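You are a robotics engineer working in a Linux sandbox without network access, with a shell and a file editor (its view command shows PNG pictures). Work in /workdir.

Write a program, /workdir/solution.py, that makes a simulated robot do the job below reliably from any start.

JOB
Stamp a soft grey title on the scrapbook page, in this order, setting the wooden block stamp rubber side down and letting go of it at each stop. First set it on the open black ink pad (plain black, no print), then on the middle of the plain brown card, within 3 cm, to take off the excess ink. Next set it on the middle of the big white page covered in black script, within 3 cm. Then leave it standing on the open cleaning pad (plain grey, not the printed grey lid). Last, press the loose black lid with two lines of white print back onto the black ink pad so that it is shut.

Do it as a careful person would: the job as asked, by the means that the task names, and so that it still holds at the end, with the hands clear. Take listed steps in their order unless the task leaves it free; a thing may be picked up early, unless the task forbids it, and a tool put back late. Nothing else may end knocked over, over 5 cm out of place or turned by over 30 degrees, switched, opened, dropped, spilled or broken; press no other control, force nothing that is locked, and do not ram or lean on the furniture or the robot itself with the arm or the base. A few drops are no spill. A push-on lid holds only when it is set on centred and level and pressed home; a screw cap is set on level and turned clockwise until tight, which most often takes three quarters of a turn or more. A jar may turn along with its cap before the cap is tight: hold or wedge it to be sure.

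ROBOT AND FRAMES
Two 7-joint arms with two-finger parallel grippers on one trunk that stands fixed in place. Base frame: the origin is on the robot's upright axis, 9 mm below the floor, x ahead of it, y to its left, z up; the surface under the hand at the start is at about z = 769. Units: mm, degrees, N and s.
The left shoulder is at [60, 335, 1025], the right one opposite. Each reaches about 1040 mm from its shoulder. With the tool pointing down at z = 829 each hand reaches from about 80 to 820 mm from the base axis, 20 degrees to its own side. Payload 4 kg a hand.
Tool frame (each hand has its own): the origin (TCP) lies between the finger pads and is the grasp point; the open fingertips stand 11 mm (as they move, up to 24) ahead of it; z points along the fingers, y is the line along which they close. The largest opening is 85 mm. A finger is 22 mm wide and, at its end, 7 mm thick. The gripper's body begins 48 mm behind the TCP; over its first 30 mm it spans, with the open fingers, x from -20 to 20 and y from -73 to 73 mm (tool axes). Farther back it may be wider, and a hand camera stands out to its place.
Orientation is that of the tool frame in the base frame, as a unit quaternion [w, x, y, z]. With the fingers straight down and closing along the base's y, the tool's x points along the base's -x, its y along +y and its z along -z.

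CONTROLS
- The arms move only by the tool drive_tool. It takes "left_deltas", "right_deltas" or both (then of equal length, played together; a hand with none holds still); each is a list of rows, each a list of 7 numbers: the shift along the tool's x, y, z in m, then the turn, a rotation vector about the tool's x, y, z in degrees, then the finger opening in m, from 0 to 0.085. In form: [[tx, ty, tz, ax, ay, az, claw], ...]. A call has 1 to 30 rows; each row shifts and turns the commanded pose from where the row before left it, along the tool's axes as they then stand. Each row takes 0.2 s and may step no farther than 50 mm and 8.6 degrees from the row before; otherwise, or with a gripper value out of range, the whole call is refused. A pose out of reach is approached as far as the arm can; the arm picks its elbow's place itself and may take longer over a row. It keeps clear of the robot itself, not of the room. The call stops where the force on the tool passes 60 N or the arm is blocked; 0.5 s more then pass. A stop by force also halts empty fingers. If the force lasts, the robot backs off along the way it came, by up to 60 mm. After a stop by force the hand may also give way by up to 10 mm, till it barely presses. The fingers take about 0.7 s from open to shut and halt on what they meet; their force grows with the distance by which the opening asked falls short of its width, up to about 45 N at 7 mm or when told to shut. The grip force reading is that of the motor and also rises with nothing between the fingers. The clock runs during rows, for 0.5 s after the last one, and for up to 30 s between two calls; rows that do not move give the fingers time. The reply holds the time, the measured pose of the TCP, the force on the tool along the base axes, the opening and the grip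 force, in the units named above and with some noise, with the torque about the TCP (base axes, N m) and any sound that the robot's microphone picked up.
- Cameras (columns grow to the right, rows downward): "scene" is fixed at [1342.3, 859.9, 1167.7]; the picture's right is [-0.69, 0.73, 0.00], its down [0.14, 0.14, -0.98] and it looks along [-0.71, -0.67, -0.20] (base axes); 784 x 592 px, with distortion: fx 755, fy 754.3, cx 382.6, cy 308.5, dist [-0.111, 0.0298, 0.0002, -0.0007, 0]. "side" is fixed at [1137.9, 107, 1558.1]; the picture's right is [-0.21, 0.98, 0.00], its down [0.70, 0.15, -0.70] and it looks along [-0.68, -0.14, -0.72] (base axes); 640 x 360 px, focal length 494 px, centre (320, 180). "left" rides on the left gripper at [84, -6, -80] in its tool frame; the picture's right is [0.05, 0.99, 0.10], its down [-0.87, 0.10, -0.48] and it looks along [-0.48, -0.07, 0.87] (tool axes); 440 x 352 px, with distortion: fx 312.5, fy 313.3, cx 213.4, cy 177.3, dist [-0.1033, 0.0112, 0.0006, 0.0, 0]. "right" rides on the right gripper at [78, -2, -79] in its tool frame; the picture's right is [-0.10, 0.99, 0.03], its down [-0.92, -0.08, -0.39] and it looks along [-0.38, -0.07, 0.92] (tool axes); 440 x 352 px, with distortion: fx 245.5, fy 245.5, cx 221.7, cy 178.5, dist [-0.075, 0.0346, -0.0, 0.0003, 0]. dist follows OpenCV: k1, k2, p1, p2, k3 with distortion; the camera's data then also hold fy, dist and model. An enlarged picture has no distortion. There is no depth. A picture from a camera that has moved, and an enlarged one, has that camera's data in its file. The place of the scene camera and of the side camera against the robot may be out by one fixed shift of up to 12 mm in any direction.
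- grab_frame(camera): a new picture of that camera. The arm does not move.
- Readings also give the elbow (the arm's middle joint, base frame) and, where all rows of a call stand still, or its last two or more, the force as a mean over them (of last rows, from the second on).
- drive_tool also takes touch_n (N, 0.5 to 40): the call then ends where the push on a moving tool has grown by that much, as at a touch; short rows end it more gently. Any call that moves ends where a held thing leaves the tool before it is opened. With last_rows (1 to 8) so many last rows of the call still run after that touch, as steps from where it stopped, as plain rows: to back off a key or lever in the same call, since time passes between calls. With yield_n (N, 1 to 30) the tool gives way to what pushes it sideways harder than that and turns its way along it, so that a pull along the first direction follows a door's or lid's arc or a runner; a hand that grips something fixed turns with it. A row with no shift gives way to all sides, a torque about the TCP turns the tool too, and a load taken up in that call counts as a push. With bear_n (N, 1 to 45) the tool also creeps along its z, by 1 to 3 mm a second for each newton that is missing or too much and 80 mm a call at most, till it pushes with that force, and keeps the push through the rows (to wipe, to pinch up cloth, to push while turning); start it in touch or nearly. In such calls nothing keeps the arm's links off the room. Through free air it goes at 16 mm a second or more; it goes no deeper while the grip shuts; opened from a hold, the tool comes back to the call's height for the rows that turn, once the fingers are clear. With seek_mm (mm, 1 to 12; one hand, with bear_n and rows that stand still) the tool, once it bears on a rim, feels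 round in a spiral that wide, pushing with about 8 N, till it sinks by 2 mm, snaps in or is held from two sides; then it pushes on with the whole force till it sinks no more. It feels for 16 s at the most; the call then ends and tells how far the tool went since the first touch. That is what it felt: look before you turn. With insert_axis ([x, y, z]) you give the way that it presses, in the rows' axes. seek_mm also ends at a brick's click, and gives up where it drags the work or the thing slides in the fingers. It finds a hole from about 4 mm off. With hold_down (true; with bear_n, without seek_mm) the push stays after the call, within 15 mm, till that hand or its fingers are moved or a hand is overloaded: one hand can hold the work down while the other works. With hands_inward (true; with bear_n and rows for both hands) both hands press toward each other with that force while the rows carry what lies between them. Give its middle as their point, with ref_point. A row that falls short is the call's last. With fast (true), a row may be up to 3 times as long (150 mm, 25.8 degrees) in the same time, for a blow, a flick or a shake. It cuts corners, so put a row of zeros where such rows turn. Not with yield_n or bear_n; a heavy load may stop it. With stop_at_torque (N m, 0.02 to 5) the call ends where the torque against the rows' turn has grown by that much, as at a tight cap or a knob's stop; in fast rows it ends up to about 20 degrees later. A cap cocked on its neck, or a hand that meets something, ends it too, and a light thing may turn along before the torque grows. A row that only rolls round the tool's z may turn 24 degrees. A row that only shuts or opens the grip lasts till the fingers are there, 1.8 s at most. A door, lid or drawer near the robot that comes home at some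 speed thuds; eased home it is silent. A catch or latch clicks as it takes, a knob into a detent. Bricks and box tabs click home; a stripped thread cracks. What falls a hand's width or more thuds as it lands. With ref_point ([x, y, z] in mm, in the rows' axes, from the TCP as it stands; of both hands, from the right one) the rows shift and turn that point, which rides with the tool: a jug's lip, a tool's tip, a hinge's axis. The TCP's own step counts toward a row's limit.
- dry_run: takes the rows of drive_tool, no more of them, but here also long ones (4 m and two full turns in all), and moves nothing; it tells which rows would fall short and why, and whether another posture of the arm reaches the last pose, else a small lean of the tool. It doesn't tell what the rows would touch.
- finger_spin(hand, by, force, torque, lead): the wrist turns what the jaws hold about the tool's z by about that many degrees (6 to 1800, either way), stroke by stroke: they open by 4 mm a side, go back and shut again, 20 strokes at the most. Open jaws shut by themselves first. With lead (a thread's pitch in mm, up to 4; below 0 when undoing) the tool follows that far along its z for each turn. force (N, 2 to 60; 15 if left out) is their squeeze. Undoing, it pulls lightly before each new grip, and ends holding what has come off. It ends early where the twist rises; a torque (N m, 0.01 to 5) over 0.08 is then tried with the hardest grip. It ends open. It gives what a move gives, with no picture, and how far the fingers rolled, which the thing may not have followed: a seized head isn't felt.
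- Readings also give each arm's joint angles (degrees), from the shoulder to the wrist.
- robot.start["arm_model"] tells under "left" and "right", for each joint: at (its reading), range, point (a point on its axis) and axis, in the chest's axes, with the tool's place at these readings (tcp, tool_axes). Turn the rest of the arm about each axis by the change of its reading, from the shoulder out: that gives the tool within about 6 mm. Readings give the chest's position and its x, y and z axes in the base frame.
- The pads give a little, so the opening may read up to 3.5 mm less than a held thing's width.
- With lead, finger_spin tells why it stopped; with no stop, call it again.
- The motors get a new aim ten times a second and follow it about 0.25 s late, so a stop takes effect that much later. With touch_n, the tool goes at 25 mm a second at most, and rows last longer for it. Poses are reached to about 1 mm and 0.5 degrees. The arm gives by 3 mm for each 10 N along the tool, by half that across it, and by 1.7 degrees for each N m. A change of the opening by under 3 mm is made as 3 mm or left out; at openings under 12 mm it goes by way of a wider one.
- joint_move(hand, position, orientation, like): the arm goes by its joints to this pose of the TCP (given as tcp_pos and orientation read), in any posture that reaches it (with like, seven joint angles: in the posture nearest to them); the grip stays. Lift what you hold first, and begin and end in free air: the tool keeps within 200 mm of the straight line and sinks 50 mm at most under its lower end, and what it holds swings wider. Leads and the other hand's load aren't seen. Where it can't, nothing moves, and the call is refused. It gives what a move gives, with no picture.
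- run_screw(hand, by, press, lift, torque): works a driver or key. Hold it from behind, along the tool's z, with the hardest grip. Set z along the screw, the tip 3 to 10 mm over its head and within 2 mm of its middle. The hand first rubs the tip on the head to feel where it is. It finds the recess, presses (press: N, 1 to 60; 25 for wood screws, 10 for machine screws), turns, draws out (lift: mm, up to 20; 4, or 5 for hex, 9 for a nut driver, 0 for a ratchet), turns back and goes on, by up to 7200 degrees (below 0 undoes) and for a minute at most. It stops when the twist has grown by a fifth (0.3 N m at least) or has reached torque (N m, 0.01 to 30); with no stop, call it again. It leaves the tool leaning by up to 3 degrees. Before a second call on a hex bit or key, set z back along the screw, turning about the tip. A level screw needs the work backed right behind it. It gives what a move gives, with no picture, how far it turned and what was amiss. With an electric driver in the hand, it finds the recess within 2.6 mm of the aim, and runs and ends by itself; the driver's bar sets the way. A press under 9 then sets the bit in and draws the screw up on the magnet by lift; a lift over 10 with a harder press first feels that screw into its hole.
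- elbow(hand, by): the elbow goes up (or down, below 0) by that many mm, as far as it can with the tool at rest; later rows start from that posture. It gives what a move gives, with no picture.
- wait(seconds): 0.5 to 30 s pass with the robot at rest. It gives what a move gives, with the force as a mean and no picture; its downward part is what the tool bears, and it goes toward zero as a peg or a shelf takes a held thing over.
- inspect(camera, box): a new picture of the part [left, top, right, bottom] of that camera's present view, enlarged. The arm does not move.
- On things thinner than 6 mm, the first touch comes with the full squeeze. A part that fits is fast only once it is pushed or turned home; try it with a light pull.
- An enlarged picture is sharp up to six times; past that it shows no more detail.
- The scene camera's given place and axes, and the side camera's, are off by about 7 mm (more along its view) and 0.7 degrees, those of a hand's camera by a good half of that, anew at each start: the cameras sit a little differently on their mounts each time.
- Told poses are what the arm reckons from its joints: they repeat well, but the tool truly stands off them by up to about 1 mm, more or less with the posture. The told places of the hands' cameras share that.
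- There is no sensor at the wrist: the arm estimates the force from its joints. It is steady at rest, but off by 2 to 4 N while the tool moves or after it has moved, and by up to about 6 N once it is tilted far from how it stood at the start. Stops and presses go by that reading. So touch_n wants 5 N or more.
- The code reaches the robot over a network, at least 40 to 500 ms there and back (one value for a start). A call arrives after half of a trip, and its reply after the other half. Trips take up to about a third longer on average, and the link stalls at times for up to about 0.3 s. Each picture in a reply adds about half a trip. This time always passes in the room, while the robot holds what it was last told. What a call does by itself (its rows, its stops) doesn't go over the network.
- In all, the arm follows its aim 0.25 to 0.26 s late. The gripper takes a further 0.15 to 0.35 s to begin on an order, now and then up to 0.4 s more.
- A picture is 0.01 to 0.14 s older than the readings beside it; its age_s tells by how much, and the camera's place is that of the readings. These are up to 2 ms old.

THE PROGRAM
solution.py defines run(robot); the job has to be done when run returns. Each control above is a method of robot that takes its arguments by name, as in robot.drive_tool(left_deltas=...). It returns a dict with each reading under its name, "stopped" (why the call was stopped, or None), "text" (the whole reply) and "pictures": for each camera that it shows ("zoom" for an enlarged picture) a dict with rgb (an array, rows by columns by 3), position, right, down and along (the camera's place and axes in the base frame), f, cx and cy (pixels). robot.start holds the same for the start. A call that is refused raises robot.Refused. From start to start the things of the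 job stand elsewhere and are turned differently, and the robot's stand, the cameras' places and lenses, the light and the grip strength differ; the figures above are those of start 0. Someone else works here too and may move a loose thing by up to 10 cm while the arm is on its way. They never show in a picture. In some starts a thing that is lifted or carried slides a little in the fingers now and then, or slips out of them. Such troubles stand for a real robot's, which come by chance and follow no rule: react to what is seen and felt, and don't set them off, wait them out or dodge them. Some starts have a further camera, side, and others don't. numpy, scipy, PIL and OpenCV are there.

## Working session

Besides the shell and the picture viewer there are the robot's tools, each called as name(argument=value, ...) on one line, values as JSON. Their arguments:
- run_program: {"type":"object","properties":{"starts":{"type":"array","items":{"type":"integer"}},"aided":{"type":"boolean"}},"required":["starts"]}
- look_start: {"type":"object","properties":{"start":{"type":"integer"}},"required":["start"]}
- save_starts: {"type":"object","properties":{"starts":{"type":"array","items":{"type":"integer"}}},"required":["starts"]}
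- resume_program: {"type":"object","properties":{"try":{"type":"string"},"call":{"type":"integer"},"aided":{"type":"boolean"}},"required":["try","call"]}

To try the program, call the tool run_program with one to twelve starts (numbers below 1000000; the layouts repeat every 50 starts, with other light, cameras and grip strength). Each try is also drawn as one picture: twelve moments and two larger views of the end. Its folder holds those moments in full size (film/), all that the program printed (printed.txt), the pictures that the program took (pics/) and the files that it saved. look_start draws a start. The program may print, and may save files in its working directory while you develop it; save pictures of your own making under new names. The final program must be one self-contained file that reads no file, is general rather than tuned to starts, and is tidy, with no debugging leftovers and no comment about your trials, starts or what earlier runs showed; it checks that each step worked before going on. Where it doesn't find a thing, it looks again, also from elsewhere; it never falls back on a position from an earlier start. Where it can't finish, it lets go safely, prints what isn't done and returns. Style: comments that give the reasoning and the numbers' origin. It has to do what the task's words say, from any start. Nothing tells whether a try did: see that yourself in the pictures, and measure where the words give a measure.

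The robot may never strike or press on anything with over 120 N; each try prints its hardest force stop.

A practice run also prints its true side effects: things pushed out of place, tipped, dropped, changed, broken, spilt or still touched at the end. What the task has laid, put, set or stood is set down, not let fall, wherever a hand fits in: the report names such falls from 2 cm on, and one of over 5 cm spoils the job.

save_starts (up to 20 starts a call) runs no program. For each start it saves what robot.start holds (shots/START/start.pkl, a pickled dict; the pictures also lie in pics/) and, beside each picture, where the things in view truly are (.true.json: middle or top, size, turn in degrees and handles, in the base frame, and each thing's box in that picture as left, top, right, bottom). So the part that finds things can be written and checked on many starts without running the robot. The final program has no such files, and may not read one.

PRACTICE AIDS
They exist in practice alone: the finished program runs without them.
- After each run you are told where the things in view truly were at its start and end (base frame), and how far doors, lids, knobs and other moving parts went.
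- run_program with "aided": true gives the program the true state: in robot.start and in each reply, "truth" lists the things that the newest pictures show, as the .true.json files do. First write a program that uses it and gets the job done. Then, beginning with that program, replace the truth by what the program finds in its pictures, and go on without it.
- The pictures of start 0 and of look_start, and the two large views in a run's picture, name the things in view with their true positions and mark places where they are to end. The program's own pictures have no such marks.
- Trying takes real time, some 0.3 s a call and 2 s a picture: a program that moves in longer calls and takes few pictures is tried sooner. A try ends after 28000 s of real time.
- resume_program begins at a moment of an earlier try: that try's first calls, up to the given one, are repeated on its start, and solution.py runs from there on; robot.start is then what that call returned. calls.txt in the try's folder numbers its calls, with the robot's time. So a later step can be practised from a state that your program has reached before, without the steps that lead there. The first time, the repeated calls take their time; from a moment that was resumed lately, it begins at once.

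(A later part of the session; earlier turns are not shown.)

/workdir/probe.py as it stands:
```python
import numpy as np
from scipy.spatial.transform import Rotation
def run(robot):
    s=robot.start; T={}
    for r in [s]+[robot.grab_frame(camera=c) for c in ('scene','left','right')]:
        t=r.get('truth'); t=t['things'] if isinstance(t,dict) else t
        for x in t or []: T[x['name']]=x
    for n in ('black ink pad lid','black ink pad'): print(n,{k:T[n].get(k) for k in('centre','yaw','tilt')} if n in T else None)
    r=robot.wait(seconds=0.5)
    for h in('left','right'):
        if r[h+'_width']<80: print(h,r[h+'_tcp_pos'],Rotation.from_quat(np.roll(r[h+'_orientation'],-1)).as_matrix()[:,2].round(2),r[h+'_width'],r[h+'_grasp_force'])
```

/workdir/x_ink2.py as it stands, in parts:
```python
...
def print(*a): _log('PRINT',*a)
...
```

View /workdir/o.png

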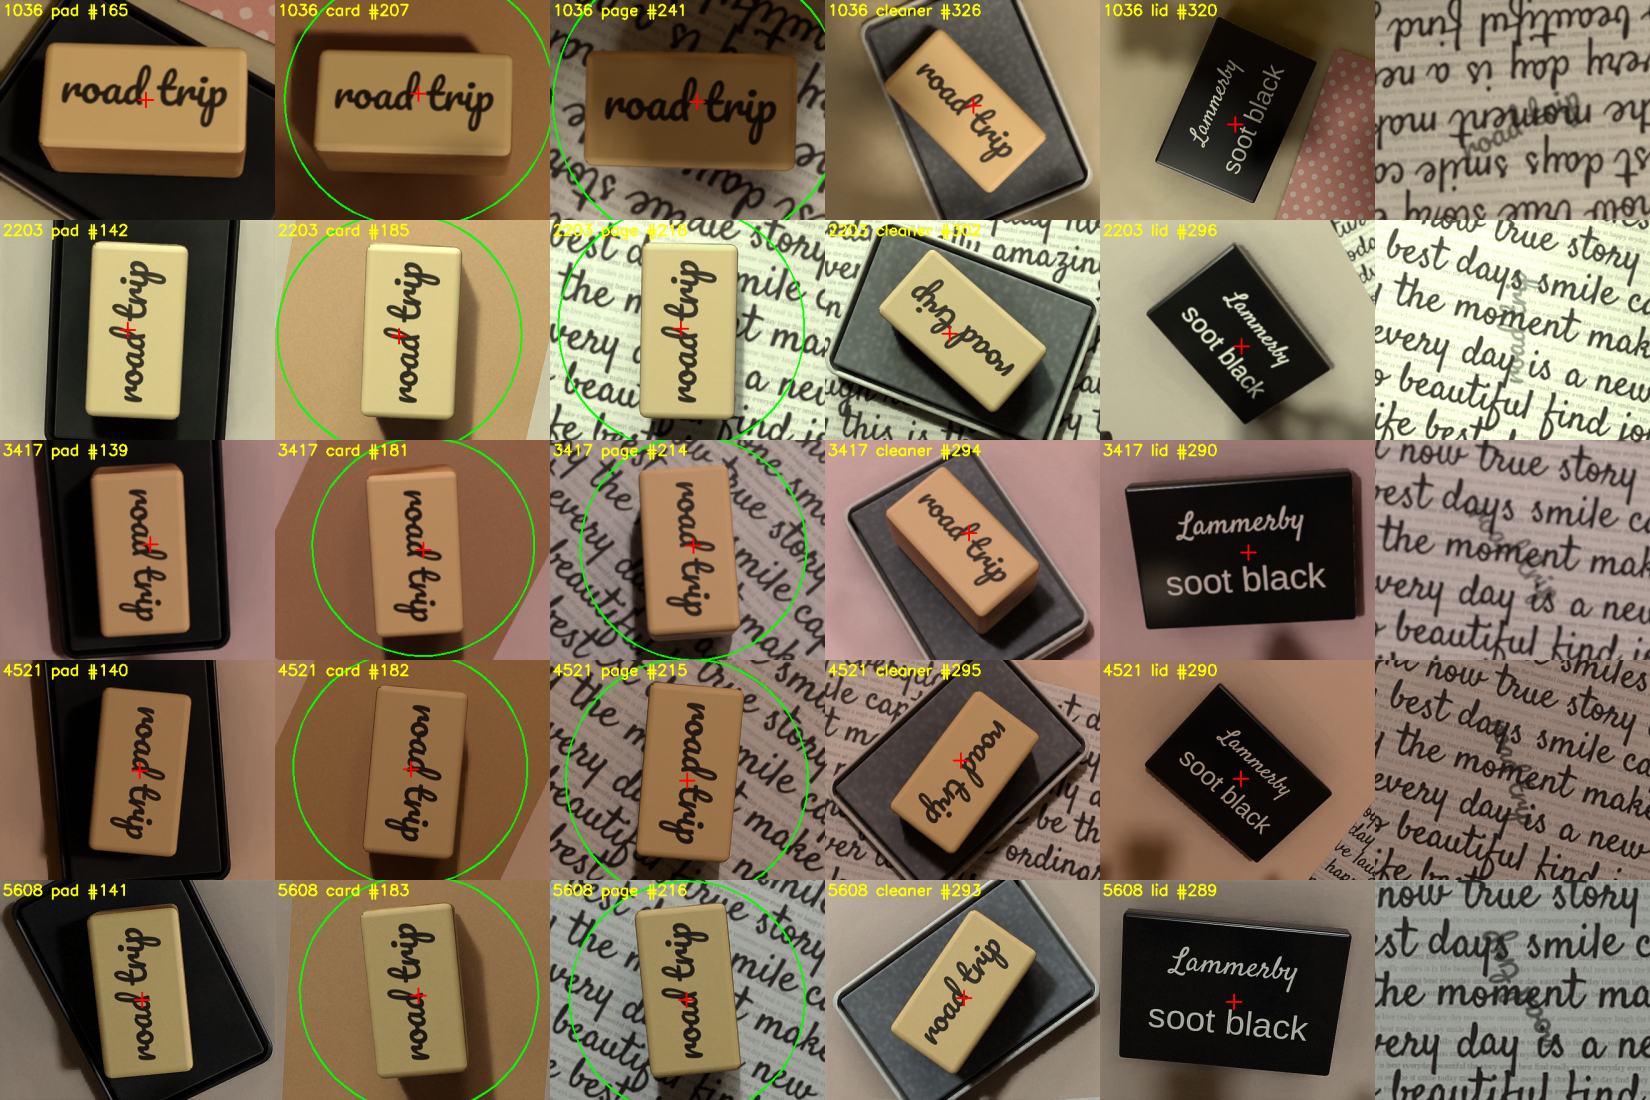

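View /workdir/o2.png

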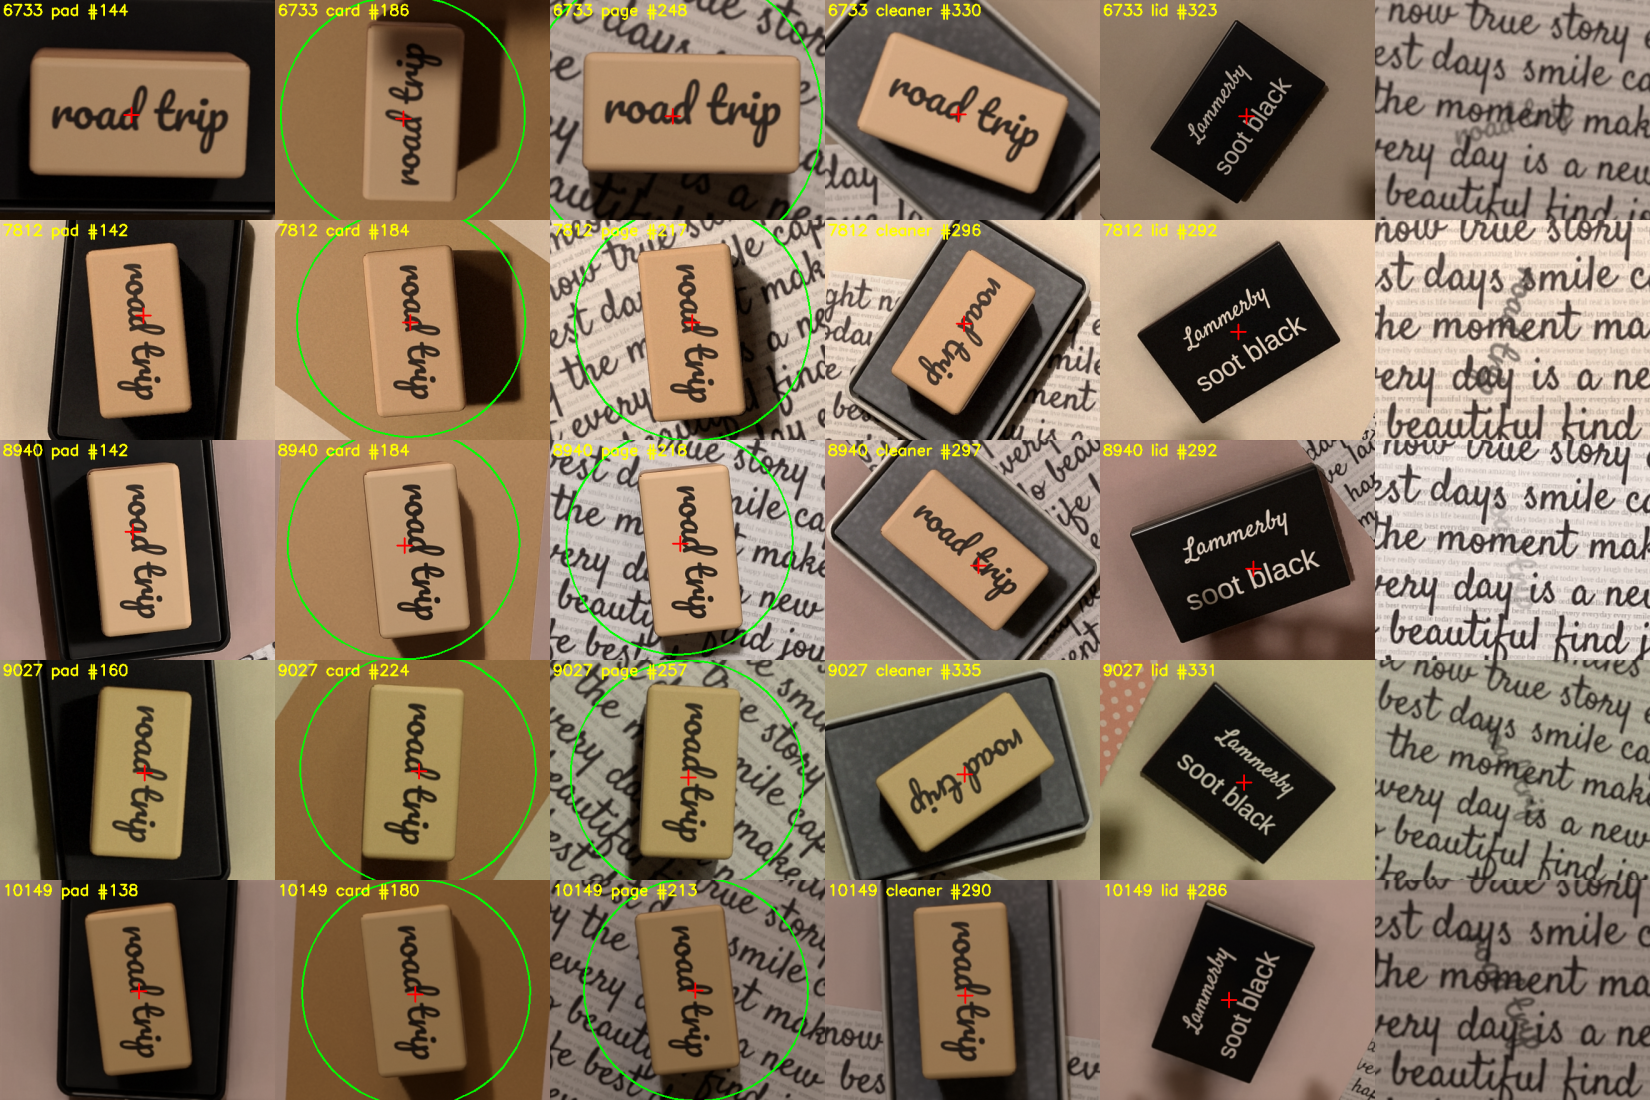

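```bash
cd /workdir && cp probe.py solution.py
```

```text
(no output)
```

resume_program(try="041_start1036", call=290, aided=true)

```text
start 1036: the program ran to its end; ended at 464 s after 4 calls; force stops 0; side effects: none; picture: runs/042_start1036/film.png
truly, at the start (base frame, mm): road trip stamp middle [865.0, 3.0, 776.0], turned -123.0 degrees; black ink pad middle [798.0, -73.0, 769.0], turned -2.0 degrees; kraft card middle [918.0, 444.0, 763.0], its own corners [[969.0, 406.0, 763.0], [969.0, 482.0, 763.0], [868.0, 482.0, 763.0], [867.0, 406.0, 763.0]], 100% lying open; script scrapbook page middle [836.0, 230.0, 763.0], its own corners [[981.0, 70.0, 763.0], [996.0, 374.0, 763.0], [692.0, 390.0, 763.0], [676.0, 86.0, 763.0]], 100% lying open; stamp cleaning pad middle [456.0, 74.0, 769.0], turned 171.0 degrees; teal ink pad lid middle [553.0, 100.0, 775.0], turned 87.0 degrees; stamp cleaning pad lid middle [459.0, 211.0, 767.0], turned 48.0 degrees; teal ink pad middle [553.0, 100.0, 769.0], turned 87.0 degrees; paper pad's cover middle [588.0, -173.0, 769.0], turned to -0.0 degrees (shut 0.0, open 180.0); teal dotted pad sheet middle [588.0, -173.0, 767.0], its own corners [[659.0, -253.0, 767.0], [667.0, -101.0, 767.0], [517.0, -92.0, 768.0], [508.0, -245.0, 768.0]], 100% lying open; blue check pad sheet middle [588.0, -173.0, 767.0], its own corners [[659.0, -253.0, 767.0], [667.0, -101.0, 767.0], [517.0, -92.0, 767.0], [508.0, -245.0, 767.0]], 100% lying open; paper pad middle [586.0, -173.0, 766.0], turned 87.0 degrees; yellow leaf pad sheet middle [588.0, -173.0, 766.0], its own corners [[659.0, -253.0, 766.0], [667.0, -101.0, 766.0], [517.0, -92.0, 767.0], [508.0, -245.0, 767.0]], 100% lying open; brown sprig pad sheet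 middle [588.0, -173.0, 766.0], its own corners [[659.0, -253.0, 766.0], [667.0, -101.0, 766.0], [517.0, -92.0, 766.0], [508.0, -245.0, 766.0]], 100% lying open; coral striped pad sheet middle [588.0, -173.0, 765.0], its own corners [[659.0, -253.0, 765.0], [667.0, -101.0, 765.0], [517.0, -92.0, 766.0], [508.0, -245.0, 766.0]], 100% lying open; grey honeycomb pad sheet middle [588.0, -173.0, 765.0], its own corners [[659.0, -253.0, 765.0], [667.0, -101.0, 765.0], [517.0, -92.0, 765.0], [508.0, -245.0, 765.0]], 100% lying open
truly, at the end (base frame, mm): road trip stamp middle [456.0, 77.0, 788.0], turned -167.0 degrees; black ink pad middle [800.0, -70.0, 769.0], turned -2.0 degrees; kraft card middle [918.0, 444.0, 763.0], its own corners [[970.0, 406.0, 763.0], [969.0, 483.0, 763.0], [867.0, 481.0, 763.0], [868.0, 405.0, 763.0]], 100% lying open; script scrapbook page middle [836.0, 230.0, 763.0], its own corners [[981.0, 70.0, 763.0], [996.0, 374.0, 763.0], [692.0, 390.0, 763.0], [676.0, 86.0, 763.0]], 100% lying open; stamp cleaning pad middle [456.0, 74.0, 769.0], turned 171.0 degrees; button box lid middle [643.0, 692.0, 838.0], turned 81.0 degrees; eraser middle [598.0, 523.0, 769.0], turned 125.0 degrees; stylus middle [531.0, 384.0, 767.0], turned 86.0 degrees; button box middle [643.0, 692.0, 802.0], turned 81.0 degrees; punch lever middle [518.0, -319.0, 800.0], turned to -0.0 degrees (shut 0.0, open 12.0); embossing crank middle [746.0, -373.0, 886.0], turned to 0.0 degrees (shut 0.0, open 1440.0); pencil middle [566.0, 364.0, 767.0], turned 86.0 degrees; journaling pen middle [613.0, 357.0, 767.0], turned 72.0 degrees; coffee mug middle [768.0, 537.0, 810.0], turned 84.0 degrees; tag punch middle [525.0, -320.0, 778.0], turned 86.0 degrees; embossing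 machine middle [758.0, -478.0, 820.0], turned 97.0 degrees
truly, parts that move: paper pad's cover turns from 0 (shut) to 180 (open) degrees: -0 at the start, -0 to -0 on the way, -0 at the end; punch lever turns from 0 (shut) to 12 (open) degrees: -0 at the start, -0 to -0 on the way, -0 at the end; embossing crank turns from 0 (shut) to 1440 (open) degrees: 0 at the start, 0 to 0 on the way, 0 at the end; embossing folder's lid turns from 0 (shut) to 110 (open) degrees: -0 at the start, -0 to -0 on the way, -0 at the end; embossing folder slides from 0 (shut) to 200 (open) mm: 0 at the start, 0 to 0 on the way, 0 at the end; album cover turns from 0 (shut) to 180 (open) degrees: -0 at the start, -0 to -0 on the way, -0 at the end
black ink pad lid None
black ink pad {'centre': [800.0, -70.0, 769.0], 'yaw': -2.0, 'tilt': 0}
```

resume_program(try="041_start8940", call=261, aided=true)

```text
start 8940: the program ran to its end; ended at 467 s after 4 calls; force stops 0; side effects: none; picture: runs/043_start8940/film.png
truly, at the start (base frame, mm): road trip stamp middle [524.0, 47.0, 775.0], turned -129.0 degrees; black ink pad middle [630.0, 4.0, 768.0], turned -105.0 degrees; kraft card middle [593.0, -423.0, 762.0], its own corners [[538.0, -392.0, 762.0], [547.0, -467.0, 762.0], [648.0, -455.0, 762.0], [639.0, -379.0, 762.0]], 100% lying open; script scrapbook page middle [646.0, -200.0, 762.0], its own corners [[482.0, -61.0, 762.0], [506.0, -364.0, 762.0], [810.0, -340.0, 762.0], [786.0, -36.0, 762.0]], 100% lying open; stamp cleaning pad middle [727.0, -48.0, 769.0], turned -166.0 degrees; glue stick cap middle [570.0, 367.0, 842.0], turned -29.0 degrees; mint card middle [487.0, 191.0, 762.0], its own corners [[432.0, 222.0, 762.0], [442.0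, 146.0, 762.0], [543.0, 159.0, 762.0], [533.0, 235.0, 762.0]], 100% lying open; paper burnisher middle [516.0, 108.0, 765.0], turned 6.0 degrees; embossing crank middle [653.0, 405.0, 885.0], turned to 0.0 degrees (shut 0.0, open 1440.0); glue stick middle [570.0, 367.0, 803.0], turned -29.0 degrees; ink dauber middle [425.0, 352.0, 790.0], turned -86.0 degrees; pink dotted paper middle [649.0, 222.0, 763.0], its own corners [[560.0, 283.0, 763.0], [587.0, 133.0, 763.0], [737.0, 160.0, 763.0], [710.0, 310.0, 763.0]], 100% lying open; green sprig paper middle [654.0, 230.0, 763.0], its own corners [[571.0, 299.0, 763.0], [585.0, 147.0, 763.0], [737.0, 161.0, 763.0], [723.0, 313.0, 763.0]], 100% lying open; yellow check paper middle [659.0, 238.0, 762.0], its own corners [[583.0, 314.0, 762.0], [583.0, 162.0, 762.0], [736.0, 163.0, 762.0], [735.0, 315.0, 762.0]], 100% lying open; embossing folder's lid middle [531.0, 492.0, 800.0], turned to -0.0 degrees (shut 0.0, open 110.0); embossing folder middle [534.0, 493.0, 795.0], slid to 0.0 (shut 0.0, open 200.0)
truly, at the end (base frame, mm): road trip stamp middle [727.0, -48.0, 787.0], turned -166.0 degrees; black ink pad middle [631.0, -2.0, 768.0], turned -105.0 degrees; kraft card middle [593.0, -422.0, 762.0], its own corners [[538.0, -390.0, 762.0], [547.0, -466.0, 762.0], [648.0, -454.0, 762.0], [639.0, -378.0, 762.0]], 100% lying open; script scrapbook page middle [646.0, -200.0, 762.0], its own corners [[482.0, -61.0, 762.0], [506.0, -364.0, 762.0], [810.0, -340.0, 762.0], [786.0, -36.0, 762.0]], 100% lying open; stamp cleaning pad middle [727.0, -48.0, 769.0], turned -166.0 degrees; embossing folder's lid middle [531.0, 492.0, 800.0], turned to -0.0 degrees (shut 0.0, open 110.0); embossing crank middle [653.0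, 405.0, 885.0], turned to 0.0 degrees (shut 0.0, open 1440.0); embossing folder middle [534.0, 493.0, 795.0], slid to 0.0 (shut 0.0, open 200.0); glue stick cap middle [570.0, 367.0, 842.0], turned -29.0 degrees; sage flowered scrap middle [516.0, -596.0, 774.0], its own corners [[498.0, -580.0, 773.0], [498.0, -612.0, 773.0], [534.0, -613.0, 775.0], [534.0, -581.0, 775.0]], 100% lying open; narrow paper strip middle [551.0, -582.0, 775.0], its own corners [[502.0, -572.0, 774.0], [501.0, -581.0, 774.0], [600.0, -591.0, 776.0], [601.0, -583.0, 776.0]], 100% lying open; black paper pennant middle [540.0, -600.0, 776.0], its own corners [[543.0, -586.0, 776.0], [532.0, -602.0, 776.0], [546.0, -606.0, 776.0], [543.0, -586.0, 776.0]], 100% lying open; floral die cut middle [561.0, -584.0, 777.0], its own corners [[553.0, -562.0, 777.0], [551.0, -604.0, 776.0], [570.0, -605.0, 777.0], [572.0, -563.0, 777.0]], 100% lying open; embossing machine middle [636.0, 509.0, 819.0], turned -81.0 degrees; yellow honeycomb tag middle [588.0, -573.0, 776.0], its own corners [[584.0, -556.0, 775.0], [579.0, -590.0, 777.0], [596.0, -590.0, 777.0], [593.0, -556.0, 775.0]], 100% lying open; kraft paper strip middle [532.0, -635.0, 777.0], its own corners [[526.0, -597.0, 777.0], [526.0, -672.0, 776.0], [538.0, -672.0, 776.0], [538.0, -597.0, 777.0]], 100% lying open
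truly, parts that move: embossing crank turns from 0 (shut) to 1440 (open) degrees: 0 at the start, 0 to 0 on the way, 0 at the end; embossing folder's lid turns from 0 (shut) to 110 (open) degrees: -0 at the start, -0 to -0 on the way, -0 at the end; embossing folder slides from 0 (shut) to 200 (open) mm: 0 at the start, 0 to 0 on the way, 0 at the end; paper pad's cover turns from 0 (shut) to 180 (open) degrees: -0 at the start, -0 to -0 on the way, -0 at the end; punch lever turns from 0 (shut) to 12 (open) degrees: -0 at the start, -0 to -0 on the way, -0 at the end; album cover turns from 0 (shut) to 180 (open) degrees: -0 at the start, -0 to -0 on the way, -0 at the end
black ink pad lid None
black ink pad {'centre': [631.0, -2.0, 768.0], 'yaw': -105.0, 'tilt': 0}
```

```bash
cd /workdir && cp main.py solution.py && cmp solution.py runs/041_start10149/solution.py && python3 -c "import solution; print('final file restored', callable(solution.run))"; wc -l solution.py
```

```text
final file restored True
1435 solution.py
```

```bash
cd /workdir && grep inspect runs/041_start1036/calls.txt | tail -3; ls runs/041_start1036/pics/*zoom.png | tail -3
```

```text
268 416.8 s inspect
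282 441.7 s inspect
288 455.9 s inspect
runs/041_start1036/pics/305_zoom.png
runs/041_start1036/pics/320_zoom.png
runs/041_start1036/pics/326_zoom.png
```

```bash
cd /workdir && cp probe.py solution.py
```

```text
(no output)
```

resume_program(try="041_start1036", call=282, aided=true)

```text
start 1036: the program ran to its end; ended at 443 s after 4 calls; force stops 0; side effects: none; picture: runs/044_start1036/film.png
truly, at the start (base frame, mm): road trip stamp middle [865.0, 3.0, 776.0], turned -123.0 degrees; black ink pad middle [798.0, -73.0, 769.0], turned -2.0 degrees; kraft card middle [918.0, 444.0, 763.0], its own corners [[969.0, 406.0, 763.0], [969.0, 482.0, 763.0], [868.0, 482.0, 763.0], [867.0, 406.0, 763.0]], 100% lying open; script scrapbook page middle [836.0, 230.0, 763.0], its own corners [[981.0, 70.0, 763.0], [996.0, 374.0, 763.0], [692.0, 390.0, 763.0], [676.0, 86.0, 763.0]], 100% lying open; stamp cleaning pad middle [456.0, 74.0, 769.0], turned 171.0 degrees; teal ink pad lid middle [553.0, 100.0, 775.0], turned 87.0 degrees; stamp cleaning pad lid middle [459.0, 211.0, 767.0], turned 48.0 degrees; teal ink pad middle [553.0, 100.0, 769.0], turned 87.0 degrees; paper pad's cover middle [588.0, -173.0, 769.0], turned to -0.0 degrees (shut 0.0, open 180.0); teal dotted pad sheet middle [588.0, -173.0, 767.0], its own corners [[659.0, -253.0, 767.0], [667.0, -101.0, 767.0], [517.0, -92.0, 768.0], [508.0, -245.0, 768.0]], 100% lying open; blue check pad sheet middle [588.0, -173.0, 767.0], its own corners [[659.0, -253.0, 767.0], [667.0, -101.0, 767.0], [517.0, -92.0, 767.0], [508.0, -245.0, 767.0]], 100% lying open; paper pad middle [586.0, -173.0, 766.0], turned 87.0 degrees; yellow leaf pad sheet middle [588.0, -173.0,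 766.0], its own corners [[659.0, -253.0, 766.0], [667.0, -101.0, 766.0], [517.0, -92.0, 767.0], [508.0, -245.0, 767.0]], 100% lying open; brown sprig pad sheet middle [588.0, -173.0, 766.0], its own corners [[659.0, -253.0, 766.0], [667.0, -101.0, 766.0], [517.0, -92.0, 766.0], [508.0, -245.0, 766.0]], 100% lying open; coral striped pad sheet middle [588.0, -173.0, 765.0], its own corners [[659.0, -253.0, 765.0], [667.0, -101.0, 765.0], [517.0, -92.0, 766.0], [508.0, -245.0, 766.0]], 100% lying open; grey honeycomb pad sheet middle [588.0, -173.0, 765.0], its own corners [[659.0, -253.0, 765.0], [667.0, -101.0, 765.0], [517.0, -92.0, 765.0], [508.0, -245.0, 765.0]], 100% lying open
truly, at the end (base frame, mm): road trip stamp middle [456.0, 77.0, 788.0], turned -167.0 degrees; black ink pad middle [800.0, -70.0, 769.0], turned -2.0 degrees; kraft card middle [918.0, 444.0, 763.0], its own corners [[970.0, 406.0, 763.0], [969.0, 483.0, 763.0], [867.0, 481.0, 763.0], [868.0, 405.0, 763.0]], 100% lying open; script scrapbook page middle [836.0, 230.0, 763.0], its own corners [[981.0, 70.0, 763.0], [996.0, 374.0, 763.0], [692.0, 390.0, 763.0], [676.0, 86.0, 763.0]], 100% lying open; stamp cleaning pad middle [456.0, 74.0, 769.0], turned 171.0 degrees; black ink pad lid middle [800.0, -70.0, 775.0], turned -2.0 degrees; pink dotted paper middle [779.0, -188.0, 764.0], its own corners [[858.0, -260.0, 764.0], [851.0, -108.0, 764.0], [699.0, -115.0, 764.0], [706.0, -268.0, 764.0]], 100% lying open; green sprig paper middle [772.0, -196.0, 764.0], its own corners [[845.0, -275.0, 764.0], [851.0, -122.0, 764.0], [699.0, -116.0, 764.0], [693.0, -269.0, 764.0]], 100% lying open; yellow check paper middle [766.0, -203.0, 763.0], its own corners [[832.0, -288.0, 763.0], [851.0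, -137.0, 763.0], [700.0, -118.0, 763.0], [680.0, -269.0, 763.0]], 100% lying open; paper burnisher middle [929.0, -37.0, 766.0], turned -125.0 degrees; mint card middle [942.0, -178.0, 763.0], its own corners [[993.0, -217.0, 763.0], [993.0, -140.0, 763.0], [892.0, -140.0, 763.0], [891.0, -216.0, 763.0]], 100% lying open; paper pad's cover middle [588.0, -173.0, 769.0], turned to -0.0 degrees (shut 0.0, open 180.0); teal dotted pad sheet middle [588.0, -173.0, 767.0], its own corners [[659.0, -253.0, 767.0], [667.0, -101.0, 767.0], [517.0, -92.0, 768.0], [508.0, -245.0, 768.0]], 100% lying open; blue check pad sheet middle [588.0, -173.0, 767.0], its own corners [[659.0, -253.0, 767.0], [667.0, -101.0, 767.0], [517.0, -92.0, 767.0], [508.0, -245.0, 767.0]], 100% lying open; yellow leaf pad sheet middle [588.0, -173.0, 766.0], its own corners [[659.0, -253.0, 766.0], [667.0, -101.0, 766.0], [517.0, -92.0, 767.0], [508.0, -245.0, 767.0]], 100% lying open; brown sprig pad sheet middle [588.0, -173.0, 766.0], its own corners [[659.0, -253.0, 766.0], [667.0, -101.0, 766.0], [517.0, -92.0, 766.0], [508.0, -245.0, 766.0]], 100% lying open
truly, parts that move: paper pad's cover turns from 0 (shut) to 180 (open) degrees: -0 at the start, -0 to -0 on the way, -0 at the end; punch lever turns from 0 (shut) to 12 (open) degrees: -0 at the start, -0 to -0 on the way, -0 at the end; embossing crank turns from 0 (shut) to 1440 (open) degrees: 0 at the start, 0 to 0 on the way, 0 at the end; embossing folder's lid turns from 0 (shut) to 110 (open) degrees: -0 at the start, -0 to -0 on the way, -0 at the end; embossing folder slides from 0 (shut) to 200 (open) mm: 0 at the start, 0 to 0 on the way, 0 at the end; album cover turns from 0 (shut) to 180 (open) degrees: -0 at the start,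 -0 to -0 on the way, -0 at the end
black ink pad lid {'centre': [800.0, -70.0, 775.0], 'yaw': -2.0, 'tilt': 0}
black ink pad {'centre': [800.0, -70.0, 769.0], 'yaw': -2.0, 'tilt': 0}
```

```bash
cd /workdir && cp main.py solution.py && cmp solution.py runs/041_start10149/solution.py && python3 -c "import solution; print('final file restored', hasattr(solution,'Job'))"
```

```text
final file restored True
```

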